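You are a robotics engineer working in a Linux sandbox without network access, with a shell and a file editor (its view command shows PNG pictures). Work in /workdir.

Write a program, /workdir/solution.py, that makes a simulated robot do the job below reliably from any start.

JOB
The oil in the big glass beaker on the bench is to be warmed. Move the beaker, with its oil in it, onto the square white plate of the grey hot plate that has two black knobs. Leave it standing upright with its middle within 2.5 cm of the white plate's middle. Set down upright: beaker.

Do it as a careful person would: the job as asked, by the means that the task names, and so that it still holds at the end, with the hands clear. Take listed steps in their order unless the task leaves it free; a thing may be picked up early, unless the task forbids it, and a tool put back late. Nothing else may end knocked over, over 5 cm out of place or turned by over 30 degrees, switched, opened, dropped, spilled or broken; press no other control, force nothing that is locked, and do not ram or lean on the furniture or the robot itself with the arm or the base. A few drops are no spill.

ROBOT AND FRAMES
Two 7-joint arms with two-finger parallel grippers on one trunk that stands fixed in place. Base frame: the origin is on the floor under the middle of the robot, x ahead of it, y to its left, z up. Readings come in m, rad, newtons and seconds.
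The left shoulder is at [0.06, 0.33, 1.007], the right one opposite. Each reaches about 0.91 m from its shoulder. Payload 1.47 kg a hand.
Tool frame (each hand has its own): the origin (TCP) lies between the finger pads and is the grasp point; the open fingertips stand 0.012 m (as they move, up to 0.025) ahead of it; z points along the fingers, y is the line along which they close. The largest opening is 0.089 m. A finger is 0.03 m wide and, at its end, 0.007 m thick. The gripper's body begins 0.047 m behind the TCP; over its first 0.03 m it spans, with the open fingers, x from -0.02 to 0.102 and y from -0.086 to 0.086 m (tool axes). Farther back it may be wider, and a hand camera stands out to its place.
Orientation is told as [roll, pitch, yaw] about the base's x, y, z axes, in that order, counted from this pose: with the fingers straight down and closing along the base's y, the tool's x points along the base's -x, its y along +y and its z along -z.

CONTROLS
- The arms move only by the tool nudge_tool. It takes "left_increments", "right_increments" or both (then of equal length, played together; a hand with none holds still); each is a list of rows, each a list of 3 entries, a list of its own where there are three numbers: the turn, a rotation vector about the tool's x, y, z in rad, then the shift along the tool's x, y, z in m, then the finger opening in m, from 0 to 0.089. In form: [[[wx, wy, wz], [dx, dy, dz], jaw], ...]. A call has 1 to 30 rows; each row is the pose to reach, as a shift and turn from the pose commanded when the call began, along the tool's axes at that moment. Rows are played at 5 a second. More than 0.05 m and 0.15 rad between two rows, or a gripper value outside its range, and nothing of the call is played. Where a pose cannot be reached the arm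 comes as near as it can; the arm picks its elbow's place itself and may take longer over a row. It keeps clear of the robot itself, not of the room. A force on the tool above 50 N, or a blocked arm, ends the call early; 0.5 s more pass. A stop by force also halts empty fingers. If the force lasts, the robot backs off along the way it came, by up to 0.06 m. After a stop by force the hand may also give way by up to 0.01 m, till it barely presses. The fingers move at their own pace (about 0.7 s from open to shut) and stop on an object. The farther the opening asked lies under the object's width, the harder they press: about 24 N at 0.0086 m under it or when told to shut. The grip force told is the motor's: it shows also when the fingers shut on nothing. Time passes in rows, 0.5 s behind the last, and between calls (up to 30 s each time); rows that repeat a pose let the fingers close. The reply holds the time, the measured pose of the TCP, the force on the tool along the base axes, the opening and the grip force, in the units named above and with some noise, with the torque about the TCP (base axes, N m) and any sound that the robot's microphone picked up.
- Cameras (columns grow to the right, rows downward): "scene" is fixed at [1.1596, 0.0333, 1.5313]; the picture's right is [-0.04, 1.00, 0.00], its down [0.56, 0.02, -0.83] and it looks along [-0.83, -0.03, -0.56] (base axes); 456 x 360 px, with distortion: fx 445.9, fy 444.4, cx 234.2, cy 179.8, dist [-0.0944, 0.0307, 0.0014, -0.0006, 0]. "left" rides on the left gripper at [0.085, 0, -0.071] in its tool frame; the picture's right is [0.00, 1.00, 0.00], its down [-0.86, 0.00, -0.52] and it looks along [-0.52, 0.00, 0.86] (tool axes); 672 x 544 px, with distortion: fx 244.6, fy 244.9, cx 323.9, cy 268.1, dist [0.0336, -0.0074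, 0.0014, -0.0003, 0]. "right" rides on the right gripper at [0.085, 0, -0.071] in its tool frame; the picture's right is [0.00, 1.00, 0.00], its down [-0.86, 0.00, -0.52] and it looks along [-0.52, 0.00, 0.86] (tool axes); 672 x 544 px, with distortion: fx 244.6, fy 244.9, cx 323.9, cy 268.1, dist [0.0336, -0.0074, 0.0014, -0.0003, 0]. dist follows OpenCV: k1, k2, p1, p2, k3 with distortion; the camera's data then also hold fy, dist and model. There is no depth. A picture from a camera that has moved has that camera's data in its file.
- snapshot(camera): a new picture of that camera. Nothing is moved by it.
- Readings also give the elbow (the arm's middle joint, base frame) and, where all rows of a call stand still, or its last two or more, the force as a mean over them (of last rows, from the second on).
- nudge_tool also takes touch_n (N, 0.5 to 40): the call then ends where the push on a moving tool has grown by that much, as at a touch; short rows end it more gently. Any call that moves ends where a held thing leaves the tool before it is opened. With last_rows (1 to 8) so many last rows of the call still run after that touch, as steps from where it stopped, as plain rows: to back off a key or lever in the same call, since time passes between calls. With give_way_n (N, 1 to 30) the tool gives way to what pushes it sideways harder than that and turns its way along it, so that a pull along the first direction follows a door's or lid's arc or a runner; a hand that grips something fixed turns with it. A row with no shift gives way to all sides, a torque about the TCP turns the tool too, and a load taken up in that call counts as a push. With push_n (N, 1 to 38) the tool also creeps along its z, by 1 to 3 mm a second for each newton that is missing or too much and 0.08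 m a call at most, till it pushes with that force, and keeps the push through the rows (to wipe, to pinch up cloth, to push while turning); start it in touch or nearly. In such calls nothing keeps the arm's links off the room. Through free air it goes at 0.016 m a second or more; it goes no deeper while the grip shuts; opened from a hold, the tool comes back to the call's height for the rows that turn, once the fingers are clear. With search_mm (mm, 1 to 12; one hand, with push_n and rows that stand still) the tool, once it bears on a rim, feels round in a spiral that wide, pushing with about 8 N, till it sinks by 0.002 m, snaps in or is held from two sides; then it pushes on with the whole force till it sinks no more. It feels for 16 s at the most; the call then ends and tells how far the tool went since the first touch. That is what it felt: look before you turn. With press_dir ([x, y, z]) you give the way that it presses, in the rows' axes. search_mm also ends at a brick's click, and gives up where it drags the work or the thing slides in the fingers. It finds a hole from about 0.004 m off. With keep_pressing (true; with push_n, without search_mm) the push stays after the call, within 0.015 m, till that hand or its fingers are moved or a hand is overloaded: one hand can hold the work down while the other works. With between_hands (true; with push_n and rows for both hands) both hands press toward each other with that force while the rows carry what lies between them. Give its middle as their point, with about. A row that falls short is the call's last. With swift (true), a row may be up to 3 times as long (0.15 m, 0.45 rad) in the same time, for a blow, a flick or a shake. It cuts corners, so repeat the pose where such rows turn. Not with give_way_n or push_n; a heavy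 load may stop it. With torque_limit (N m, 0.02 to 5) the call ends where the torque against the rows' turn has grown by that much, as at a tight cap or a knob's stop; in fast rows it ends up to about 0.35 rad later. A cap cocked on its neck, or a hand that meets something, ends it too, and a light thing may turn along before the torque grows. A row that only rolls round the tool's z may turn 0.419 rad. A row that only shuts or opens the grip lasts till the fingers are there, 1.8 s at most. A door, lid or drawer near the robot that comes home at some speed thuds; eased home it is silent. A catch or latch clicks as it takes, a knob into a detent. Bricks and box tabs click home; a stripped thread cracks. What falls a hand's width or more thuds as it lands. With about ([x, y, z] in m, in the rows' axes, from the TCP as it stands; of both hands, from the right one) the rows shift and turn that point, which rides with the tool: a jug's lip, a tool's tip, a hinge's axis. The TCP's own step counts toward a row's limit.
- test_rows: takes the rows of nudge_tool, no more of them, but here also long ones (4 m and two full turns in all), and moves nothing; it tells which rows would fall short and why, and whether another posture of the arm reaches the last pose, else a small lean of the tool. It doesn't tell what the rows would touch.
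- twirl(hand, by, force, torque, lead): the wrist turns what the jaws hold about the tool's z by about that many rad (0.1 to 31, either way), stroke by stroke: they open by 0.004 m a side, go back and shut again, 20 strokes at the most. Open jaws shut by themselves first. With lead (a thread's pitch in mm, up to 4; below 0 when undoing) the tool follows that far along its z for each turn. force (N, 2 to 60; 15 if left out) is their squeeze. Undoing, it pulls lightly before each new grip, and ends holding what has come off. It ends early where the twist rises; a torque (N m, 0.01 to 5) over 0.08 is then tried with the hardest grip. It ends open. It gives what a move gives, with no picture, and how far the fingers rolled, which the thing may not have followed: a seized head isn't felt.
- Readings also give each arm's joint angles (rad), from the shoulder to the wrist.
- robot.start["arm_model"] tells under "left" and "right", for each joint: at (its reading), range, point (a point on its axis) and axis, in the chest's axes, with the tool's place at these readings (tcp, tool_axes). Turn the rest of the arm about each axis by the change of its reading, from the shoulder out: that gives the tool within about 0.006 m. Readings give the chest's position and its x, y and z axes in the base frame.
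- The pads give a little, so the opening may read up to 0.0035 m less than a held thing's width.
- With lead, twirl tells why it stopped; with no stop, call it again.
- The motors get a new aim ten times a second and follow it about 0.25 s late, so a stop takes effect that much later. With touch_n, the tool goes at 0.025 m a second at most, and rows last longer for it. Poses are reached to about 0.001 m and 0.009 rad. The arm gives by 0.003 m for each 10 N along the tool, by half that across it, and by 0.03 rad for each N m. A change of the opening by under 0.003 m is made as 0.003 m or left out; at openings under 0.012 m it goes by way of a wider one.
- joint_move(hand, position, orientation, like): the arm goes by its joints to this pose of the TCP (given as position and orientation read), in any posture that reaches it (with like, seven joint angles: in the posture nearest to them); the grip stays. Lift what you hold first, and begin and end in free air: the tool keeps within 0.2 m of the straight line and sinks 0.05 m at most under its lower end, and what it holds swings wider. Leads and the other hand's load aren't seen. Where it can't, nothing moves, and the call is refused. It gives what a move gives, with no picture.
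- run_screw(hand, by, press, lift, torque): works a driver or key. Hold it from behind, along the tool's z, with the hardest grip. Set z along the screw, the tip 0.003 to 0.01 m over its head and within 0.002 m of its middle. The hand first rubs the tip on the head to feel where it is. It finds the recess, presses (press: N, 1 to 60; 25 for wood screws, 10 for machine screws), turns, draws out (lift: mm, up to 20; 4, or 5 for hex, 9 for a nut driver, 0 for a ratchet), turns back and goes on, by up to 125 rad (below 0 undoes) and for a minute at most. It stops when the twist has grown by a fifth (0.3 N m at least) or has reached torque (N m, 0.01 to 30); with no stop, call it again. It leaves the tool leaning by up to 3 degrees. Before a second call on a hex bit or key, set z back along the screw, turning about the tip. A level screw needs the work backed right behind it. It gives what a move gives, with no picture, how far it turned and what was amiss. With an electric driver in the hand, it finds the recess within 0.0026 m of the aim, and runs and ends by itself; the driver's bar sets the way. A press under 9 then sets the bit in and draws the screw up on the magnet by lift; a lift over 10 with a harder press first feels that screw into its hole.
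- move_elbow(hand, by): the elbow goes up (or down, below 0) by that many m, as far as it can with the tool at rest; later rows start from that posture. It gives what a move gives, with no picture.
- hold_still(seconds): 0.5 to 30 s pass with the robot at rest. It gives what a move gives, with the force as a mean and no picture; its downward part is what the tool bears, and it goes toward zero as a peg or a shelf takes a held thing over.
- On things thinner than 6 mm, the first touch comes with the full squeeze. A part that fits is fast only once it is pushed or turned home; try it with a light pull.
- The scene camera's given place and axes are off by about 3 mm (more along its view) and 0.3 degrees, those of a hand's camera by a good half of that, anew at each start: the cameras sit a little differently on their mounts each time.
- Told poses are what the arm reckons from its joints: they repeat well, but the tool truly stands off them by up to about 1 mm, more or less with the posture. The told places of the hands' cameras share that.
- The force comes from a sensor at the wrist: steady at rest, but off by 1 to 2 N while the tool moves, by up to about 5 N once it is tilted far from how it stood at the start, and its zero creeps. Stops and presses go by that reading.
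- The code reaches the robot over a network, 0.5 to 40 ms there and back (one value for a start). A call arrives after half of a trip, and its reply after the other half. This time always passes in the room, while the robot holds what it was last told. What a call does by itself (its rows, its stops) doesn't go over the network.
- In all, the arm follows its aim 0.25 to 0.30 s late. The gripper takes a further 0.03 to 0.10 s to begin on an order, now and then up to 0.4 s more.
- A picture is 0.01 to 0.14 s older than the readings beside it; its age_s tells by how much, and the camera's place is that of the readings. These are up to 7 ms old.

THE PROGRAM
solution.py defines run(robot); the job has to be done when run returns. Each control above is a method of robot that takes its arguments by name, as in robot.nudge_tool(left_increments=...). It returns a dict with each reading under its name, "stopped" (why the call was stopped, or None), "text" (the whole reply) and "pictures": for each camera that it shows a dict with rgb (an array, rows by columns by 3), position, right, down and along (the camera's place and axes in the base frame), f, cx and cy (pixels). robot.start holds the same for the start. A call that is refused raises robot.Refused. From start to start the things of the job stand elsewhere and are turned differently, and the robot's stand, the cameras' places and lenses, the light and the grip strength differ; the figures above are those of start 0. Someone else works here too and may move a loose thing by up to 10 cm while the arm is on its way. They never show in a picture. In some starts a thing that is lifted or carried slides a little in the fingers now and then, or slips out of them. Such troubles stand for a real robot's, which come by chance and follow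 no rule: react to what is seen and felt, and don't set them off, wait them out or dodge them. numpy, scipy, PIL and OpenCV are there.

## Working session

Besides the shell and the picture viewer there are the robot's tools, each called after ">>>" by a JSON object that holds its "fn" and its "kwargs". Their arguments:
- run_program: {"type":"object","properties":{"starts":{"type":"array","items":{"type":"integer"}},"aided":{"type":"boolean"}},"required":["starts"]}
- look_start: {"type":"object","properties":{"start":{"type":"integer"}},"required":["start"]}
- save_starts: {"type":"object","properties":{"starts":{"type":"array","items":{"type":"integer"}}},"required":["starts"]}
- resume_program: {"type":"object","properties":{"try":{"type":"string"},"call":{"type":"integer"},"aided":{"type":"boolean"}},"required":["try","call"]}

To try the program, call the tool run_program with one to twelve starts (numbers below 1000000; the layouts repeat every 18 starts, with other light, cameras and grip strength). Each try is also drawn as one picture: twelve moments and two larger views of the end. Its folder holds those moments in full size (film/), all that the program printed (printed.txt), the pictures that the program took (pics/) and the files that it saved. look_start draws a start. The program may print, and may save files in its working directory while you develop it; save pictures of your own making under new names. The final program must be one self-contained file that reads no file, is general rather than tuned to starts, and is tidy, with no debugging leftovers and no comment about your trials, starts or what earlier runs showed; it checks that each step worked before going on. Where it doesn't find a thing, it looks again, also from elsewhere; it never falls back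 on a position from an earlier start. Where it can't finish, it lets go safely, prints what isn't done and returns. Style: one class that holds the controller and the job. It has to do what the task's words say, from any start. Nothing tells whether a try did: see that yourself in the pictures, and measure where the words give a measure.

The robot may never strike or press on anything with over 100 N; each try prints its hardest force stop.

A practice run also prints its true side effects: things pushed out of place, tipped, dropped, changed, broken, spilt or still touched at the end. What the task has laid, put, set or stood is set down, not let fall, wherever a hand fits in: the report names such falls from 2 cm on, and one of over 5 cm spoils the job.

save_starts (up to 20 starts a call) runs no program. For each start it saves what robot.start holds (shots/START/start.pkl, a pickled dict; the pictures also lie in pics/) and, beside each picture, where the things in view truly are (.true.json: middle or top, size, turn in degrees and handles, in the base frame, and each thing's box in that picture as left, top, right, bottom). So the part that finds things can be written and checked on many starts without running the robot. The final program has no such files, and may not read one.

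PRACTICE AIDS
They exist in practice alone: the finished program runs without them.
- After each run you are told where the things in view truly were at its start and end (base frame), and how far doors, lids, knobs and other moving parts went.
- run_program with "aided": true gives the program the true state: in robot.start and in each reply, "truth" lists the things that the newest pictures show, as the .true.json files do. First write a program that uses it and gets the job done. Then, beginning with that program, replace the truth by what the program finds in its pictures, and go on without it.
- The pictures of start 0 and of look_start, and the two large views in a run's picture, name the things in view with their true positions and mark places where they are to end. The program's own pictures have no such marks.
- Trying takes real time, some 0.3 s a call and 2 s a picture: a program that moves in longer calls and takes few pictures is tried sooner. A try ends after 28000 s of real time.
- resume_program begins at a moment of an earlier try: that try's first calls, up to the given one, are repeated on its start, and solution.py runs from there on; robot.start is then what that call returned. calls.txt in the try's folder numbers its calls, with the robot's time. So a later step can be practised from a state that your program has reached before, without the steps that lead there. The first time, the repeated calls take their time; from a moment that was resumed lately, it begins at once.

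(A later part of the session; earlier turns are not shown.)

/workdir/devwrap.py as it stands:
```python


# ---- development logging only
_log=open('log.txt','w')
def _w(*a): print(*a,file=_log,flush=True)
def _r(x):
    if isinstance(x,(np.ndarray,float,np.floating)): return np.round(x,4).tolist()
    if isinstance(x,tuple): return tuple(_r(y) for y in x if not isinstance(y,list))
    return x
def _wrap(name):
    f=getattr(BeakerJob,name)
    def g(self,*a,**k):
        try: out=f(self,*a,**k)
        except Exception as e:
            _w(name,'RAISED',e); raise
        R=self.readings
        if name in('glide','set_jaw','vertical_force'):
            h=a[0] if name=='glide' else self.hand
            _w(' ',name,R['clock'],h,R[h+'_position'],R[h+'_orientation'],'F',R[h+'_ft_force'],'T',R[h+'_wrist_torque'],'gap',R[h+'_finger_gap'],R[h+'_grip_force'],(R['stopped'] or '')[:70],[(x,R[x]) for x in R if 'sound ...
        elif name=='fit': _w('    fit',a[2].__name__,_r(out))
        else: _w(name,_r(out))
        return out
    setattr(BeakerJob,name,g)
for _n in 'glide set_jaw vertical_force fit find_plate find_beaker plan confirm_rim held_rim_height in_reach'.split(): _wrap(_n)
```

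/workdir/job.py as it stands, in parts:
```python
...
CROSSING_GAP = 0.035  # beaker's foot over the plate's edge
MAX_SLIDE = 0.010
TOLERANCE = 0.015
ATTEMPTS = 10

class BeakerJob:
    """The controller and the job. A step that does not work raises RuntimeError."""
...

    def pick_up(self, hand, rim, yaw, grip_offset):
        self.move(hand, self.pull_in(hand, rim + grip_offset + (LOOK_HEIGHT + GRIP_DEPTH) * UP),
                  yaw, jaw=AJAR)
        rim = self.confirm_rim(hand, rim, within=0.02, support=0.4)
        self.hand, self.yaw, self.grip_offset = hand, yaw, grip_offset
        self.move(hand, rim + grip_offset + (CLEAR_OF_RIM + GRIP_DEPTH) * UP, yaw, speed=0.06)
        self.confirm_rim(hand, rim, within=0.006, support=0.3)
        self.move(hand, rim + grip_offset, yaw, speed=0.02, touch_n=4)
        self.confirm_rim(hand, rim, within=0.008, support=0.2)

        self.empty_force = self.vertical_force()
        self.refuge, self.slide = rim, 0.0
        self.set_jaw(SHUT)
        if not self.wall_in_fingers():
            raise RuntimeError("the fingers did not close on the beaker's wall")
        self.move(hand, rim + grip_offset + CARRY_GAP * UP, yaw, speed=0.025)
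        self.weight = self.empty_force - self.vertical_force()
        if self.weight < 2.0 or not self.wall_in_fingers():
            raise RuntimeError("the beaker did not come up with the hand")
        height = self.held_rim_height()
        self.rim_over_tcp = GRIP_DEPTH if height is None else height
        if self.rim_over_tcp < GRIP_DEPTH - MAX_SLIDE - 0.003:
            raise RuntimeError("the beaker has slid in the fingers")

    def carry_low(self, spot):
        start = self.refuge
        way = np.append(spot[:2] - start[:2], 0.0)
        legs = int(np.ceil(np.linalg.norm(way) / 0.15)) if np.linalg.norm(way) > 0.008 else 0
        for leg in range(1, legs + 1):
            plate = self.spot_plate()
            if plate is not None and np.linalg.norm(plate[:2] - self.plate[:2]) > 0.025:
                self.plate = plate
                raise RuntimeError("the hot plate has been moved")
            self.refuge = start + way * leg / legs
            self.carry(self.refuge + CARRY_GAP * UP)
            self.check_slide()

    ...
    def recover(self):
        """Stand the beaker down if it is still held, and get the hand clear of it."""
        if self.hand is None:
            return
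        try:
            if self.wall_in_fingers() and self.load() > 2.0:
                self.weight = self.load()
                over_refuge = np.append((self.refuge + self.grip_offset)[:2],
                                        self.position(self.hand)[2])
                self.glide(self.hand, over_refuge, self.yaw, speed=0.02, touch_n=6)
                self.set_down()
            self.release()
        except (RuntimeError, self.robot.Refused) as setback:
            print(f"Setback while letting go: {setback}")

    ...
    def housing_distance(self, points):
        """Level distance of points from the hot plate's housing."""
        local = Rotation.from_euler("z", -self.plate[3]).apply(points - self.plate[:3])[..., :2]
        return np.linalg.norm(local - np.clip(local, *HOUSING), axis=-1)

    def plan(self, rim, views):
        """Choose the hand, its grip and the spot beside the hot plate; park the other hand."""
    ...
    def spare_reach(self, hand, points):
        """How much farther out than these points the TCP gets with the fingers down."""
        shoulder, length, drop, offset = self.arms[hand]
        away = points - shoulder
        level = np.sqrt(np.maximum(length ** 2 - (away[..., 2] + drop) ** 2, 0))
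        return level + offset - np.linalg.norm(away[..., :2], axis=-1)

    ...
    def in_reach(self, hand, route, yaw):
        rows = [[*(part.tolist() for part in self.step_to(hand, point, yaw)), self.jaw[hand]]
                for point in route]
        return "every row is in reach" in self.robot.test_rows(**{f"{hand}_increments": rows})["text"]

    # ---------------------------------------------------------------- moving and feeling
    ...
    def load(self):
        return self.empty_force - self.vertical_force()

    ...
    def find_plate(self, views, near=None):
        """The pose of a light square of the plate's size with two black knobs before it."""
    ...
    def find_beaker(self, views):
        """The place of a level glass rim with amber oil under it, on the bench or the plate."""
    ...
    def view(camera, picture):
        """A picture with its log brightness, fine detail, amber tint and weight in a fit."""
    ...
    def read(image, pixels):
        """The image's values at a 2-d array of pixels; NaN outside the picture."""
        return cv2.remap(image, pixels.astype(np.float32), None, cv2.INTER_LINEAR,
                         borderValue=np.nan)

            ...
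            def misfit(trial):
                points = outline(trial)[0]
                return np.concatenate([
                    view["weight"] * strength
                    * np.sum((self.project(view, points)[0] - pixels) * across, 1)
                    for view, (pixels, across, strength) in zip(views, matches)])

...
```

```bash
cd /workdir && cat > t3.py <<'EOF'
import pickle, numpy as np, job, glob, json
class R:
    class Refused(Exception): pass
    def test_rows(self,**k): return {'text':'every row is in reach'}
tot=bad=0
for s in range(18):
    r=R(); r.start=pickle.load(open(f'shots/{s}/start.pkl','rb'))
    j=job.BeakerJob(r); j.park=lambda h:None; j.clutter=lambda v,f:0.0
    views=[j.view(c,p) for c,p in r.start['pictures'].items()]
    j.plate=j.find_plate(views); rim=j.find_beaker(views)
    fails=[]
    for d in (0.05,0.10):
        for a in range(0,360,30):
            p=rim+d*np.array([np.cos(np.radians(a)),np.sin(np.radians(a)),0])
            if j.housing_distance(p)<0.05 or p[0]<j.plate[0]-0.21+0.04: continue
            tot+=1
            try: j.plan(p,views)
            except RuntimeError: bad+=1; fails.append((d,a,np.round(p[:2],2).tolist()))
    print(s,np.round(rim[:2],2),np.round(j.plate[:2],2),fails)
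print(bad,tot)
for h in job.HANDS: print(h,j.arms[h], j.spare_reach(h,np.array([0.06,0.33 if h=='left' else -0.33,1.02])))
EOF
python3 t3.py
cat > devfault.py <<'EOF'


# ---- development only: injected faults to exercise the recovery paths
_st=dict(beaker=0,plan=0)
_fb=BeakerJob.find_beaker
def _find_beaker(self,views):
    r=_fb(self,views); _st['beaker']+=1
    if _st['beaker']<=3: print('INJECT not seen; was',None if r is None else np.round(r,3)); return None
    return r
BeakerJob.find_beaker=_find_beaker
_pl=BeakerJob.plan
def _plan(self,*a):
    out=_pl(self,*a); _st['plan']+=1
    if out[-1] and not _st.get('moved'):
        _st['moved']=1; print('INJECT stale plate pose'); self.plate=self.plate+[-0.05,-0.06,0,0]
    return out
BeakerJob.plan=_plan
EOF
cat job.py devwrap.py devfault.py > solution.py
```

```text
0 [0.53 0.22] [ 0.61 -0.15] []
1 [0.48 0.21] [ 0.56 -0.2 ] []
2 [0.66 0.16] [ 0.66 -0.1 ] [(0.1, 0, [0.76, 0.16]), (0.1, 330, [0.75, 0.11])]
3 [0.56 0.3 ] [ 0.66 -0.1 ] []
4 [0.55 0.25] [ 0.56 -0.15] []
5 [0.59 0.04] [ 0.61 -0.15] []
6 [0.53 0.28] [ 0.61 -0.15] []
7 [0.46 0.32] [ 0.6  -0.15] []
8 [0.45 0.18] [ 0.61 -0.1 ] []
9 [0.56 0.12] [ 0.56 -0.1 ] []
10 [0.55 0.33] [ 0.56 -0.15] []
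11 [0.55 0.22] [ 0.61 -0.2 ] []
12 [0.6  0.13] [ 0.61 -0.15] []
13 [0.57 0.09] [ 0.65 -0.2 ] []
14 [0.47 0.17] [ 0.61 -0.1 ] []
15 [0.56 0.09] [ 0.61 -0.1 ] []
16 [0.52 0.12] [ 0.6 -0.1] []
17 [0.49 0.11] [ 0.66 -0.15] []
2 367
left (array([0.0601, 0.3301, 1.0068]), np.float64(0.6488237446317715), np.float64(0.24680943000000002), np.float64(0.07598101909737123)) 0.670286692030499
right (array([ 0.0601, -0.3299,  1.0068]), np.float64(0.6488013459756146), np.float64(0.24684464999999992), np.float64(0.07600301813992325)) 0.6702688364318472
```

>>> {"fn": "run_program", "kwargs": {"starts": [221,224,226], "aided": true}}

```text
start 221: the program ran to its end; ended at 65 s after 60 calls; force stops 0; side effects: none; picture: runs/011_start221/film.png
truly, at the start (base frame, m): beaker middle [0.586, 0.045, 0.923], turned 92.0 degrees; plate top [0.61, -0.15, 0.96], turned -90.0 degrees; stirrer plate stir dial middle [0.453, -0.195, 0.91], turned to 0.0 degrees (shut 0.0, open 180.0); stirrer plate heat dial middle [0.453, -0.105, 0.91], turned to 270.0 degrees (shut 270.0, open 0.0)
truly, at the end (base frame, m): beaker middle [0.605, -0.15, 1.023], turned 95.0 degrees; plate top [0.61, -0.15, 0.96], turned -90.0 degrees; stirrer plate heat dial middle [0.453, -0.105, 0.91], turned to 270.0 degrees (shut 270.0, open 0.0); stirrer plate stir dial middle [0.453, -0.195, 0.91], turned to 0.0 degrees (shut 0.0, open 180.0); stirrer plate middle [0.594, -0.15, 0.91], turned -90.0 degrees; spacer middle [0.74, -0.08, 0.866], turned 23.0 degrees; oil seal middle [0.76, -0.22, 0.865], turned -102.0 degrees; lock nut middle [0.72, -0.34, 0.864], turned -42.0 degrees
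truly, parts that move: stirrer plate stir dial turns from 0 (shut) to 180 (open) degrees: 0 at the start, 0 to 0 on the way, 0 at the end; stirrer plate heat dial turns from 270 (shut) to 0 (open) degrees: 270 at the start, 270 to 270 on the way, 270 at the end
INJECT not seen; was [0.584 0.043 0.984]
INJECT not seen; was [0.585 0.044 0.983]
INJECT not seen; was [0.585 0.043 0.984]
INJECT stale plate pose
Done: the beaker stands 5 mm from the plate's middle.

start 224: the program ran to its end; ended at 101 s after 95 calls; force stops 0; side effects: none; picture: runs/011_start224/film.png
truly, at the start (base frame, m): beaker middle [0.447, 0.181, 0.923], turned 40.0 degrees; plate top [0.61, -0.1, 0.96], turned -90.0 degrees; stirrer plate heat dial middle [0.453, -0.055, 0.91], turned to 270.0 degrees (shut 270.0, open 0.0); stirrer plate stir dial middle [0.453, -0.145, 0.91], turned to 0.0 degrees (shut 0.0, open 180.0); stirrer plate middle [0.594, -0.1, 0.91], turned -90.0 degrees
truly, at the end (base frame, m): beaker middle [0.609, -0.103, 1.023], turned 41.0 degrees; plate top [0.61, -0.1, 0.96], turned -90.0 degrees; stirrer plate stir dial middle [0.453, -0.145, 0.91], turned to 0.0 degrees (shut 0.0, open 180.0); stirrer plate heat dial middle [0.453, -0.055, 0.91], turned to 270.0 degrees (shut 270.0, open 0.0); stirrer plate middle [0.594, -0.1, 0.91], turned -90.0 degrees; spacer middle [0.74, -0.03, 0.866], turned 23.0 degrees; oil seal middle [0.76, -0.17, 0.865], turned -102.0 degrees; lock nut middle [0.72, -0.29, 0.864], turned -42.0 degrees
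truly, parts that move: stirrer plate heat dial turns from 270 (shut) to 0 (open) degrees: 270 at the start, 270 to 270 on the way, 270 at the end; stirrer plate stir dial turns from 0 (shut) to 180 (open) degrees: 0 at the start, 0 to 0 on the way, 0 at the end
INJECT not seen; was [0.446 0.179 0.985]
INJECT not seen; was [0.446 0.18  0.984]
INJECT not seen; was [0.445 0.18  0.985]
INJECT stale plate pose
Setback: the hot plate has been moved
Done: the beaker stands 4 mm from the plate's middle.

start 226: the program ran to its end; ended at 102 s after 98 calls; force stops 0; side effects: none; picture: runs/011_start226/film.png
truly, at the start (base frame, m): beaker middle [0.542, 0.323, 0.923], turned -154.0 degrees; plate top [0.56, -0.15, 0.96], turned -90.0 degrees; stirrer plate heat dial middle [0.403, -0.105, 0.91], turned to 270.0 degrees (shut 270.0, open 0.0); stirrer plate stir dial middle [0.403, -0.195, 0.91], turned to 0.0 degrees (shut 0.0, open 180.0); stirrer plate middle [0.544, -0.15, 0.91], turned -90.0 degrees
truly, at the end (base frame, m): beaker middle [0.557, -0.148, 1.023], turned -150.0 degrees; plate top [0.56, -0.15, 0.96], turned -90.0 degrees; stirrer plate heat dial middle [0.403, -0.105, 0.91], turned to 270.0 degrees (shut 270.0, open 0.0); stirrer plate stir dial middle [0.403, -0.195, 0.91], turned to 0.0 degrees (shut 0.0, open 180.0); stirrer plate middle [0.544, -0.15, 0.91], turned -90.0 degrees; spacer middle [0.69, -0.08, 0.866], turned 23.0 degrees; oil seal middle [0.71, -0.22, 0.865], turned -102.0 degrees; lock nut middle [0.67, -0.34, 0.864], turned -42.0 degrees
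truly, parts that move: stirrer plate heat dial turns from 270 (shut) to 0 (open) degrees: 270 at the start, 270 to 270 on the way, 270 at the end; stirrer plate stir dial turns from 0 (shut) to 180 (open) degrees: 0 at the start, 0 to 0 on the way, 0 at the end
INJECT not seen; was [0.542 0.323 0.984]
INJECT not seen; was [0.542 0.323 0.984]
INJECT not seen; was [0.542 0.323 0.986]
INJECT stale plate pose
Done: the beaker stands 5 mm from the plate's middle.
```

```bash
cd /workdir && python3 - <<'EOF'
s=open('job.py').read()
s=s.replace('spot_plate','look_for_plate')
s=s.replace('''MAX_SLIDE = 0.010
TOLERANCE = 0.015
''','''MAX_SLIDE = 0.010  # beyond this the beaker is stood down and gripped anew
MIN_WEIGHT = 2.0  # newtons that tell a held beaker from an empty hand
TOLERANCE = 0.015  # from the plate's middle
''')
s=s.replace('self.weight < 2.0','self.weight < MIN_WEIGHT').replace('self.load() > 2.0','self.load() > MIN_WEIGHT')
s=s.replace('''    def pick_up(self, hand, rim, yaw, grip_offset):
''','''    def pick_up(self, hand, rim, yaw, grip_offset):
        """Straddle the wall, looking at each stage, pinch it and lift the beaker a little."""
''')
s=s.replace('''    def carry_low(self, spot):
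''','''    def carry_low(self, spot):
        """Carry the beaker just over the bench in short legs, with an eye on the hot plate."""
''')
open('job.py','w').write(s)
EOF
cp job.py solution.py; python3 -m pyflakes solution.py 2>&1 | head; awk 'length>101{print FILENAME": "FNR": "length}' solution.py; grep -n -i -E "open\(|pickle|truth|debug|trial|start [0-9]" solution.py; sed -n 1,190p solution.py
```

```text
python3.13: No module named pyflakes
solution.py: 301: 102
614:            def misfit(trial):
615:                points = outline(trial)[0]
"""Move the beaker of oil onto the middle of the hot plate's white plate.

The beaker is wider than the jaws, so its wall is pinched at the rim, well above the oil.
It travels low over the bench and is raised only beside the hot plate. Where no single arm
reaches both places, one arm stands it beside the hot plate and the other takes over.

Lengths are in metres, in the base frame. A beaker's place is the middle of its rim; the
plate's pose is the middle of its top and the yaw that points from its knobs to its back.
"""
import cv2
import numpy as np
from scipy.ndimage import maximum_filter
from scipy.optimize import least_squares
from scipy.spatial.transform import Rotation

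HANDS = ("left", "right")
UP = np.array([0.0, 0.0, 1.0])
FINGERS_DOWN = np.diag([-1.0, 1.0, -1.0])

# The things of the job.
RIM_RADIUS = 0.0467
WALL_RADIUS = 0.044
BEAKER_HEIGHT = 0.125
PLATE_SIDE = 0.175
PLATE_HEIGHT = 0.10
HOUSING = ((-0.17, -0.10), (0.12, 0.10))  # footprint's corners in the plate's axes
KNOBS = ((-0.157, -0.045, -0.05), (-0.157, 0.045, -0.05))

# Where they are searched for.
SEARCH_AREA = (0.25, 0.95, -0.55, 0.60)
PLATE_LEVELS = np.arange(0.87, 1.07, 0.015)
VANTAGES = ((0.45, 0.20, 1.25), (0.50, 0.36, 1.22), (0.30, 0.20, 1.30))  # left hand; right mirrored

# How the beaker is handled.
OPEN, AJAR, SHUT = 0.089, 0.04, 0.0
GRIP_DEPTH = 0.023  # TCP under the rim
CLEAR_OF_RIM = 0.035  # TCP over the rim, with the fingertips out of the beaker
LOOK_HEIGHT = 0.085
CARRY_GAP = 0.022  # beaker's foot over the bench
CROSSING_GAP = 0.035  # beaker's foot over the plate's edge
MAX_SLIDE = 0.010  # beyond this the beaker is stood down and gripped anew
MIN_WEIGHT = 2.0  # newtons that tell a held beaker from an empty hand
TOLERANCE = 0.015  # from the plate's middle
ATTEMPTS = 10


class BeakerJob:
    """The controller and the job. A step that does not work raises RuntimeError."""

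    def __init__(self, robot):
        self.robot = robot
        self.readings = robot.start
        self.jaw = dict.fromkeys(HANDS, OPEN)
        self.arms = {hand: self.measure_arm(hand) for hand in HANDS}
        self.plate = None
        self.hand = None  # the hand that is at the beaker
        self.yaw = 0.0
        self.grip_offset = None  # from the rim's middle to the TCP
        self.refuge = None  # where the held beaker can be stood if the carry fails
        self.empty_force = 0.0
        self.weight = 0.0
        self.rim_over_tcp = 0.0
        self.slide = 0.0

    # ---------------------------------------------------------------- the job

    def run(self):
        trouble = "it is not in the plate's middle"
        for attempts_left in range(ATTEMPTS, -1, -1):
            try:
                rim, views = self.survey()
                if rim is None:
                    trouble = f"no {'hot plate' if self.plate is None else 'upright beaker'} is seen"
                    break
                miss = np.linalg.norm(rim[:2] - self.plate[:2])
                if self.on_hot_plate(rim) and miss < TOLERANCE:
                    print(f"Done: the beaker stands {miss * 1000:.0f} mm from the plate's middle.")
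                    return
                if attempts_left:
                    self.transfer(rim, *self.plan(rim, views))
            except (RuntimeError, self.robot.Refused) as setback:
                trouble = str(setback)
                print(f"Setback: {trouble}")
                self.recover()
        print(f"Not done: the beaker has not been stood on the white plate ({trouble}).")

    def transfer(self, rim, hand, yaw, grip_offset, spot, onto_plate):
        """Take the beaker to the spot beside the hot plate and, if asked, on to the plate."""
        self.pick_up(hand, rim, yaw, grip_offset)
        if not self.on_hot_plate(rim):
            self.carry_low(spot)
        if onto_plate:
            self.carry_onto_plate()
        self.set_down()
        self.release()

    def pick_up(self, hand, rim, yaw, grip_offset):
        """Straddle the wall, looking at each stage, pinch it and lift the beaker a little."""
        self.move(hand, self.pull_in(hand, rim + grip_offset + (LOOK_HEIGHT + GRIP_DEPTH) * UP),
                  yaw, jaw=AJAR)
        rim = self.confirm_rim(hand, rim, within=0.02, support=0.4)
        self.hand, self.yaw, self.grip_offset = hand, yaw, grip_offset
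        self.move(hand, rim + grip_offset + (CLEAR_OF_RIM + GRIP_DEPTH) * UP, yaw, speed=0.06)
        self.confirm_rim(hand, rim, within=0.006, support=0.3)
        self.move(hand, rim + grip_offset, yaw, speed=0.02, touch_n=4)
        self.confirm_rim(hand, rim, within=0.008, support=0.2)

        self.empty_force = self.vertical_force()
        self.refuge, self.slide = rim, 0.0
        self.set_jaw(SHUT)
        if not self.wall_in_fingers():
            raise RuntimeError("the fingers did not close on the beaker's wall")
        self.move(hand, rim + grip_offset + CARRY_GAP * UP, yaw, speed=0.025)
        self.weight = self.empty_force - self.vertical_force()
        if self.weight < MIN_WEIGHT or not self.wall_in_fingers():
            raise RuntimeError("the beaker did not come up with the hand")
        height = self.held_rim_height()
        self.rim_over_tcp = GRIP_DEPTH if height is None else height
        if self.rim_over_tcp < GRIP_DEPTH - MAX_SLIDE - 0.003:
            raise RuntimeError("the beaker has slid in the fingers")

    def carry_low(self, spot):
        """Carry the beaker just over the bench in short legs, with an eye on the hot plate."""
        start = self.refuge
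        way = np.append(spot[:2] - start[:2], 0.0)
        legs = int(np.ceil(np.linalg.norm(way) / 0.15)) if np.linalg.norm(way) > 0.008 else 0
        for leg in range(1, legs + 1):
            plate = self.look_for_plate()
            if plate is not None and np.linalg.norm(plate[:2] - self.plate[:2]) > 0.025:
                self.plate = plate
                raise RuntimeError("the hot plate has been moved")
            self.refuge = start + way * leg / legs
            self.carry(self.refuge + CARRY_GAP * UP)
            self.check_slide()

    def carry_onto_plate(self):
        """Rise beside the hot plate, cross over, and centre on the plate as seen from above."""
        if not self.on_hot_plate(self.refuge):
            self.carry(np.append(self.refuge[:2], self.goal()[2] + CROSSING_GAP))
            self.check_slide()
        for _ in range(4):
            aim = self.goal()
            self.carry(aim + CROSSING_GAP * UP)
            plate = self.look_for_plate()
            if plate is not None:
                self.plate = plate
                if np.linalg.norm(plate[:2] - aim[:2]) < 0.006:
                    self.refuge = aim
                    return
        raise RuntimeError("the white plate is not seen under the beaker")

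    def carry(self, rim):
        """Move the held beaker's rim there, then feel and look whether it is still held well."""
        self.move(self.hand, rim + self.grip_offset + self.slide * UP, self.yaw, speed=0.07)
        if not self.wall_in_fingers() or self.load() < 0.5 * self.weight:
            raise RuntimeError("the hand no longer bears the beaker")
        height = self.held_rim_height()
        if height is not None:
            self.slide = max(0.0, self.rim_over_tcp - height)

    def check_slide(self):
        if self.slide > MAX_SLIDE:
            raise RuntimeError("the beaker has slid in the fingers")

    def set_down(self):
        """Lower the beaker until what is under it bears its weight."""
        lowest = np.append(self.position(self.hand)[:2], self.refuge[2] - GRIP_DEPTH - 0.012)
        if self.load() > 0.6 * self.weight:
            near = lowest + (0.012 + self.slide + CARRY_GAP) * UP
            if self.position(self.hand)[2] > near[2] + 0.015:
                self.glide(self.hand, near, self.yaw, speed=0.04)
            self.glide(self.hand, lowest, self.yaw, speed=0.01, touch_n=3)
        for _ in range(40):
            if self.load() < 0.3 * self.weight:
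                return
            if self.position(self.hand)[2] < lowest[2] + 0.001:
                break
            self.glide(self.hand, self.position(self.hand) - 0.001 * UP, self.yaw)
        raise RuntimeError("nothing took the beaker's weight")

    def release(self):
        """Open the fingers and draw them straight up out of the beaker."""
        self.set_jaw(AJAR)
        if self.readings[f"{self.hand}_finger_gap"] < AJAR - 0.01:
            raise RuntimeError("the fingers did not open")
        here = self.position(self.hand)
        rise = np.clip(self.goal()[2] - here[2], -CLEAR_OF_RIM, GRIP_DEPTH) + CLEAR_OF_RIM
        self.glide(self.hand, here + rise * UP, self.yaw, speed=0.04)
        self.hand = None
```

>>> {"fn": "run_program", "kwargs": {"starts": [3001,4102,5203,6304,7405,8506,9607,10708,11809,12910,14011,15112]}}

```text
start 3001: the program ran to its end; ended at 47 s after 44 calls; force stops 0; side effects: none; picture: runs/012_start3001/film.png
truly, at the start (base frame, m): beaker middle [0.578, 0.094, 0.923], turned 49.0 degrees; plate top [0.66, -0.2, 0.96], turned -90.0 degrees; stirrer plate heat dial middle [0.503, -0.155, 0.91], turned to 270.0 degrees (shut 270.0, open 0.0); stirrer plate stir dial middle [0.503, -0.245, 0.91], turned to 0.0 degrees (shut 0.0, open 180.0)
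truly, at the end (base frame, m): beaker middle [0.659, -0.203, 1.023], turned 52.0 degrees; plate top [0.66, -0.2, 0.96], turned -90.0 degrees; stirrer plate heat dial middle [0.503, -0.155, 0.91], turned to 270.0 degrees (shut 270.0, open 0.0); stirrer plate stir dial middle [0.503, -0.245, 0.91], turned to 0.0 degrees (shut 0.0, open 180.0); stirrer plate middle [0.644, -0.2, 0.91], turned -90.0 degrees; spacer middle [0.79, -0.13, 0.866], turned 23.0 degrees; oil seal middle [0.81, -0.27, 0.865], turned -102.0 degrees; lock nut middle [0.77, -0.39, 0.864], turned -42.0 degrees
truly, parts that move: stirrer plate heat dial turns from 270 (shut) to 0 (open) degrees: 270 at the start, 270 to 270 on the way, 270 at the end; stirrer plate stir dial turns from 0 (shut) to 180 (open) degrees: 0 at the start, 0 to 0 on the way, 0 at the end
Done: the beaker stands 3 mm from the plate's middle.

start 4102: the program ran to its end; ended at 47 s after 40 calls; force stops 0; side effects: none; picture: runs/012_start4102/film.png
truly, at the start (base frame, m): beaker middle [0.526, 0.124, 0.923], turned 179.0 degrees; plate top [0.61, -0.1, 0.96], turned -90.0 degrees; stirrer plate stir dial middle [0.453, -0.145, 0.91], turned to 0.0 degrees (shut 0.0, open 180.0); stirrer plate heat dial middle [0.453, -0.055, 0.91], turned to 270.0 degrees (shut 270.0, open 0.0); stirrer plate middle [0.595, -0.1, 0.91], turned -90.0 degrees
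truly, at the end (base frame, m): beaker middle [0.607, -0.102, 1.023], turned -179.0 degrees; plate top [0.61, -0.1, 0.96], turned -90.0 degrees; stirrer plate stir dial middle [0.453, -0.145, 0.91], turned to 0.0 degrees (shut 0.0, open 180.0); stirrer plate heat dial middle [0.453, -0.055, 0.91], turned to 270.0 degrees (shut 270.0, open 0.0); stirrer plate middle [0.595, -0.1, 0.91], turned -90.0 degrees; spacer middle [0.74, -0.03, 0.866], turned 23.0 degrees; lock nut middle [0.72, -0.29, 0.864], turned -42.0 degrees
truly, parts that move: stirrer plate stir dial turns from 0 (shut) to 180 (open) degrees: 0 at the start, 0 to 0 on the way, 0 at the end; stirrer plate heat dial turns from 270 (shut) to 0 (open) degrees: 270 at the start, 270 to 270 on the way, 270 at the end
Done: the beaker stands 3 mm from the plate's middle.

start 5203: the program ran to its end; ended at 51 s after 52 calls; force stops 0; side effects: none; picture: runs/012_start5203/film.png
truly, at the start (base frame, m): beaker middle [0.482, 0.212, 0.923], turned 15.0 degrees; plate top [0.56, -0.2, 0.96], turned -90.0 degrees; stirrer plate heat dial middle [0.403, -0.155, 0.91], turned to 270.0 degrees (shut 270.0, open 0.0); stirrer plate stir dial middle [0.403, -0.245, 0.91], turned to 0.0 degrees (shut 0.0, open 180.0); stirrer plate middle [0.544, -0.2, 0.91], turned -90.0 degrees
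truly, at the end (base frame, m): beaker middle [0.56, -0.201, 1.023], turned 23.0 degrees; plate top [0.56, -0.2, 0.96], turned -90.0 degrees; stirrer plate heat dial middle [0.403, -0.155, 0.91], turned to 270.0 degrees (shut 270.0, open 0.0); stirrer plate stir dial middle [0.403, -0.245, 0.91], turned to 0.0 degrees (shut 0.0, open 180.0); stirrer plate middle [0.544, -0.2, 0.91], turned -90.0 degrees; spacer middle [0.69, -0.13, 0.866], turned 23.0 degrees; oil seal middle [0.71, -0.27, 0.865], turned -102.0 degrees; lock nut middle [0.67, -0.39, 0.864], turned -42.0 degrees
truly, parts that move: stirrer plate heat dial turns from 270 (shut) to 0 (open) degrees: 270 at the start, 270 to 270 on the way, 270 at the end; stirrer plate stir dial turns from 0 (shut) to 180 (open) degrees: 0 at the start, 0 to 0 on the way, 0 at the end
Done: the beaker stands 1 mm from the plate's middle.

start 6304: the program ran to its end; ended at 87 s after 79 calls; force stops 0; side effects: none; picture: runs/012_start6304/film.png
truly, at the start (base frame, m): beaker middle [0.556, 0.253, 0.923], turned -5.0 degrees; plate top [0.56, -0.15, 0.96], turned -90.0 degrees; stirrer plate heat dial middle [0.403, -0.105, 0.91], turned to 270.0 degrees (shut 270.0, open 0.0); stirrer plate stir dial middle [0.403, -0.195, 0.91], turned to 0.0 degrees (shut 0.0, open 180.0); stirrer plate middle [0.545, -0.15, 0.91], turned -90.0 degrees
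truly, at the end (base frame, m): beaker middle [0.556, -0.15, 1.023], turned -10.0 degrees; plate top [0.56, -0.15, 0.96], turned -90.0 degrees; stirrer plate heat dial middle [0.403, -0.105, 0.91], turned to 270.0 degrees (shut 270.0, open 0.0); stirrer plate stir dial middle [0.403, -0.195, 0.91], turned to 0.0 degrees (shut 0.0, open 180.0); stirrer plate middle [0.545, -0.15, 0.91], turned -90.0 degrees; spacer middle [0.69, -0.08, 0.866], turned 23.0 degrees; oil seal middle [0.71, -0.22, 0.865], turned -102.0 degrees; lock nut middle [0.67, -0.34, 0.864], turned -42.0 degrees
truly, parts that move: stirrer plate heat dial turns from 270 (shut) to 0 (open) degrees: 270 at the start, 270 to 270 on the way, 270 at the end; stirrer plate stir dial turns from 0 (shut) to 180 (open) degrees: 0 at the start, 0 to 0 on the way, 0 at the end
Done: the beaker stands 4 mm from the plate's middle.

start 7405: the program ran to its end; ended at 90 s after 79 calls; force stops 0; side effects: none; picture: runs/012_start7405/film.png
truly, at the start (base frame, m): beaker middle [0.458, 0.315, 0.923], turned 172.0 degrees; plate top [0.61, -0.15, 0.96], turned -90.0 degrees; stirrer plate heat dial middle [0.453, -0.105, 0.91], turned to 270.0 degrees (shut 270.0, open 0.0); stirrer plate stir dial middle [0.453, -0.195, 0.91], turned to 0.0 degrees (shut 0.0, open 180.0); stirrer plate middle [0.594, -0.15, 0.91], turned -90.0 degrees
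truly, at the end (base frame, m): beaker middle [0.605, -0.149, 1.023], turned 173.0 degrees; plate top [0.61, -0.15, 0.96], turned -90.0 degrees; stirrer plate heat dial middle [0.453, -0.105, 0.91], turned to 270.0 degrees (shut 270.0, open 0.0); stirrer plate stir dial middle [0.453, -0.195, 0.91], turned to 0.0 degrees (shut 0.0, open 180.0); stirrer plate middle [0.594, -0.15, 0.91], turned -90.0 degrees; spacer middle [0.74, -0.08, 0.866], turned 23.0 degrees; oil seal middle [0.76, -0.22, 0.865], turned -102.0 degrees; lock nut middle [0.72, -0.34, 0.864], turned -42.0 degrees
truly, parts that move: stirrer plate heat dial turns from 270 (shut) to 0 (open) degrees: 270 at the start, 270 to 270 on the way, 270 at the end; stirrer plate stir dial turns from 0 (shut) to 180 (open) degrees: 0 at the start, 0 to 0 on the way, 0 at the end
Done: the beaker stands 6 mm from the plate's middle.

start 8506: the program ran to its end; ended at 87 s after 77 calls; force stops 0; side effects: none; picture: runs/012_start8506/film.png
truly, at the start (base frame, m): beaker middle [0.542, 0.323, 0.923], turned -154.0 degrees; plate top [0.56, -0.15, 0.96], turned -90.0 degrees; stirrer plate heat dial middle [0.403, -0.105, 0.91], turned to 270.0 degrees (shut 270.0, open 0.0); stirrer plate stir dial middle [0.403, -0.195, 0.91], turned to 0.0 degrees (shut 0.0, open 180.0); stirrer plate middle [0.544, -0.15, 0.91], turned -90.0 degrees
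truly, at the end (base frame, m): beaker middle [0.557, -0.156, 1.023], turned -160.0 degrees; plate top [0.56, -0.15, 0.96], turned -90.0 degrees; stirrer plate stir dial middle [0.403, -0.195, 0.91], turned to 0.0 degrees (shut 0.0, open 180.0); stirrer plate heat dial middle [0.403, -0.105, 0.91], turned to 270.0 degrees (shut 270.0, open 0.0); stirrer plate middle [0.544, -0.15, 0.91], turned -90.0 degrees; spacer middle [0.69, -0.08, 0.866], turned 23.0 degrees; oil seal middle [0.71, -0.22, 0.865], turned -102.0 degrees; lock nut middle [0.67, -0.34, 0.864], turned -42.0 degrees
truly, parts that move: stirrer plate heat dial turns from 270 (shut) to 0 (open) degrees: 270 at the start, 270 to 270 on the way, 270 at the end; stirrer plate stir dial turns from 0 (shut) to 180 (open) degrees: 0 at the start, 0 to 0 on the way, 0 at the end
Done: the beaker stands 5 mm from the plate's middle.

start 9607: the program ran to its end; ended at 84 s after 78 calls; force stops 0; side effects: none; picture: runs/012_start9607/film.png
truly, at the start (base frame, m): beaker middle [0.578, 0.094, 0.923], turned 49.0 degrees; plate top [0.66, -0.2, 0.96], turned -90.0 degrees; stirrer plate stir dial middle [0.503, -0.245, 0.91], turned to 0.0 degrees (shut 0.0, open 180.0); stirrer plate heat dial middle [0.503, -0.155, 0.91], turned to 270.0 degrees (shut 270.0, open 0.0); stirrer plate middle [0.644, -0.2, 0.91], turned -90.0 degrees
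truly, at the end (base frame, m): beaker middle [0.657, -0.202, 1.023], turned 51.0 degrees; plate top [0.66, -0.2, 0.96], turned -90.0 degrees; stirrer plate heat dial middle [0.503, -0.155, 0.91], turned to 270.0 degrees (shut 270.0, open 0.0); stirrer plate stir dial middle [0.503, -0.245, 0.91], turned to 0.0 degrees (shut 0.0, open 180.0); stirrer plate middle [0.644, -0.2, 0.91], turned -90.0 degrees; spacer middle [0.79, -0.13, 0.866], turned 23.0 degrees; oil seal middle [0.81, -0.27, 0.865], turned -102.0 degrees; lock nut middle [0.77, -0.39, 0.864], turned -42.0 degrees
truly, parts that move: stirrer plate stir dial turns from 0 (shut) to 180 (open) degrees: 0 at the start, 0 to 0 on the way, 0 at the end; stirrer plate heat dial turns from 270 (shut) to 0 (open) degrees: 270 at the start, 270 to 270 on the way, 270 at the end
Done: the beaker stands 5 mm from the plate's middle.

start 10708: the program ran to its end; ended at 46 s after 38 calls; force stops 0; side effects: none; picture: runs/012_start10708/film.png
truly, at the start (base frame, m): beaker middle [0.526, 0.124, 0.923], turned 179.0 degrees; plate top [0.61, -0.1, 0.96], turned -90.0 degrees; stirrer plate stir dial middle [0.453, -0.145, 0.91], turned to 0.0 degrees (shut 0.0, open 180.0); stirrer plate heat dial middle [0.453, -0.055, 0.91], turned to 270.0 degrees (shut 270.0, open 0.0)
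truly, at the end (base frame, m): beaker middle [0.61, -0.102, 1.023], turned 177.0 degrees; plate top [0.61, -0.1, 0.96], turned -90.0 degrees; stirrer plate stir dial middle [0.453, -0.145, 0.91], turned to 0.0 degrees (shut 0.0, open 180.0); stirrer plate heat dial middle [0.453, -0.055, 0.91], turned to 270.0 degrees (shut 270.0, open 0.0); stirrer plate middle [0.594, -0.1, 0.91], turned -90.0 degrees; oil seal middle [0.76, -0.17, 0.865], turned -102.0 degrees; lock nut middle [0.72, -0.29, 0.864], turned -42.0 degrees
truly, parts that move: stirrer plate stir dial turns from 0 (shut) to 180 (open) degrees: 0 at the start, 0 to 0 on the way, 0 at the end; stirrer plate heat dial turns from 270 (shut) to 0 (open) degrees: 270 at the start, 270 to 270 on the way, 270 at the end
Done: the beaker stands 3 mm from the plate's middle.

start 11809: the program ran to its end; ended at 49 s after 50 calls; force stops 0; side effects: none; picture: runs/012_start11809/film.png
truly, at the start (base frame, m): beaker middle [0.482, 0.212, 0.923], turned 15.0 degrees; plate top [0.56, -0.2, 0.96], turned -90.0 degrees; stirrer plate heat dial middle [0.403, -0.155, 0.91], turned to 270.0 degrees (shut 270.0, open 0.0); stirrer plate stir dial middle [0.403, -0.245, 0.91], turned to 0.0 degrees (shut 0.0, open 180.0); stirrer plate middle [0.544, -0.2, 0.91], turned -90.0 degrees
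truly, at the end (base frame, m): beaker middle [0.559, -0.204, 1.023], turned 13.0 degrees; plate top [0.56, -0.2, 0.96], turned -90.0 degrees; stirrer plate stir dial middle [0.403, -0.245, 0.91], turned to 0.0 degrees (shut 0.0, open 180.0); stirrer plate heat dial middle [0.403, -0.155, 0.91], turned to 270.0 degrees (shut 270.0, open 0.0); stirrer plate middle [0.544, -0.2, 0.91], turned -90.0 degrees; spacer middle [0.69, -0.13, 0.866], turned 23.0 degrees; oil seal middle [0.71, -0.27, 0.865], turned -102.0 degrees; lock nut middle [0.67, -0.39, 0.864], turned -42.0 degrees
truly, parts that move: stirrer plate heat dial turns from 270 (shut) to 0 (open) degrees: 270 at the start, 270 to 270 on the way, 270 at the end; stirrer plate stir dial turns from 0 (shut) to 180 (open) degrees: 0 at the start, 0 to 0 on the way, 0 at the end
Done: the beaker stands 5 mm from the plate's middle.

start 12910: the program ran to its end; ended at 85 s after 77 calls; force stops 0; side effects: none; picture: runs/012_start12910/film.png
truly, at the start (base frame, m): beaker middle [0.556, 0.253, 0.923], turned -5.0 degrees; plate top [0.56, -0.15, 0.96], turned -90.0 degrees; stirrer plate heat dial middle [0.403, -0.105, 0.91], turned to 270.0 degrees (shut 270.0, open 0.0); stirrer plate stir dial middle [0.403, -0.195, 0.91], turned to 0.0 degrees (shut 0.0, open 180.0); stirrer plate middle [0.544, -0.15, 0.91], turned -90.0 degrees
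truly, at the end (base frame, m): beaker middle [0.556, -0.152, 1.023], turned -6.0 degrees; plate top [0.56, -0.15, 0.96], turned -90.0 degrees; stirrer plate stir dial middle [0.403, -0.195, 0.91], turned to 0.0 degrees (shut 0.0, open 180.0); stirrer plate heat dial middle [0.403, -0.105, 0.91], turned to 270.0 degrees (shut 270.0, open 0.0); stirrer plate middle [0.544, -0.15, 0.91], turned -90.0 degrees; spacer middle [0.69, -0.08, 0.866], turned 23.0 degrees; oil seal middle [0.71, -0.22, 0.865], turned -102.0 degrees; lock nut middle [0.67, -0.34, 0.864], turned -42.0 degrees
truly, parts that move: stirrer plate heat dial turns from 270 (shut) to 0 (open) degrees: 270 at the start, 270 to 270 on the way, 270 at the end; stirrer plate stir dial turns from 0 (shut) to 180 (open) degrees: 0 at the start, 0 to 0 on the way, 0 at the end
Done: the beaker stands 5 mm from the plate's middle.

start 14011: the program ran to its end; ended at 86 s after 77 calls; force stops 0; side effects: none; picture: runs/012_start14011/film.png
truly, at the start (base frame, m): beaker middle [0.458, 0.315, 0.923], turned 172.0 degrees; plate top [0.61, -0.15, 0.96], turned -90.0 degrees; stirrer plate heat dial middle [0.453, -0.105, 0.91], turned to 270.0 degrees (shut 270.0, open 0.0); stirrer plate stir dial middle [0.453, -0.195, 0.91], turned to 0.0 degrees (shut 0.0, open 180.0)
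truly, at the end (base frame, m): beaker middle [0.606, -0.152, 1.023], turned 172.0 degrees; plate top [0.61, -0.15, 0.96], turned -90.0 degrees; stirrer plate stir dial middle [0.453, -0.195, 0.91], turned to 0.0 degrees (shut 0.0, open 180.0); stirrer plate heat dial middle [0.453, -0.105, 0.91], turned to 270.0 degrees (shut 270.0, open 0.0); stirrer plate middle [0.595, -0.15, 0.91], turned -90.0 degrees; spacer middle [0.74, -0.08, 0.866], turned 23.0 degrees; oil seal middle [0.76, -0.22, 0.865], turned -102.0 degrees; lock nut middle [0.72, -0.34, 0.864], turned -42.0 degrees
truly, parts that move: stirrer plate heat dial turns from 270 (shut) to 0 (open) degrees: 270 at the start, 270 to 270 on the way, 270 at the end; stirrer plate stir dial turns from 0 (shut) to 180 (open) degrees: 0 at the start, 0 to 0 on the way, 0 at the end
Done: the beaker stands 5 mm from the plate's middle.

start 15112: the program ran to its end; ended at 93 s after 81 calls; force stops 0; side effects: none; picture: runs/012_start15112/film.png
truly, at the start (base frame, m): beaker middle [0.542, 0.323, 0.923], turned -154.0 degrees; plate top [0.56, -0.15, 0.96], turned -90.0 degrees; stirrer plate heat dial middle [0.403, -0.105, 0.91], turned to 270.0 degrees (shut 270.0, open 0.0); stirrer plate stir dial middle [0.403, -0.195, 0.91], turned to 0.0 degrees (shut 0.0, open 180.0); stirrer plate middle [0.544, -0.15, 0.91], turned -90.0 degrees
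truly, at the end (base frame, m): beaker middle [0.556, -0.149, 1.023], turned -156.0 degrees; plate top [0.56, -0.15, 0.96], turned -90.0 degrees; stirrer plate heat dial middle [0.403, -0.105, 0.91], turned to 270.0 degrees (shut 270.0, open 0.0); stirrer plate stir dial middle [0.403, -0.195, 0.91], turned to 0.0 degrees (shut 0.0, open 180.0); stirrer plate middle [0.544, -0.15, 0.91], turned -90.0 degrees; spacer middle [0.69, -0.08, 0.866], turned 23.0 degrees; oil seal middle [0.71, -0.22, 0.865], turned -102.0 degrees; lock nut middle [0.67, -0.34, 0.864], turned -42.0 degrees
truly, parts that move: stirrer plate heat dial turns from 270 (shut) to 0 (open) degrees: 270 at the start, 270 to 270 on the way, 270 at the end; stirrer plate stir dial turns from 0 (shut) to 180 (open) degrees: 0 at the start, 0 to 0 on the way, 0 at the end
Done: the beaker stands 5 mm from the plate's middle.
```

```bash
cd /workdir && python3 - <<'EOF'
s=open('job.py').read()
s=s.replace('''def misfit(trial):
                points = outline(trial)[0]''','''def misfit(candidate):
                points = outline(candidate)[0]''')
s=s.replace('''        return "every row is in reach" in self.robot.test_rows(**{f"{hand}_increments": rows})["text"]
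''','''        reply = self.robot.test_rows(**{f"{hand}_increments": rows})
        return "every row is in reach" in reply["text"]
''')
open('job.py','w').write(s)
EOF
cp job.py solution.py; python3 -c "import ast;ast.parse(open('solution.py').read());print('ok')"; md5sum solution.py
```

```text
ok
8b03552d63e13ff62a6de51fda741fae  solution.py
```

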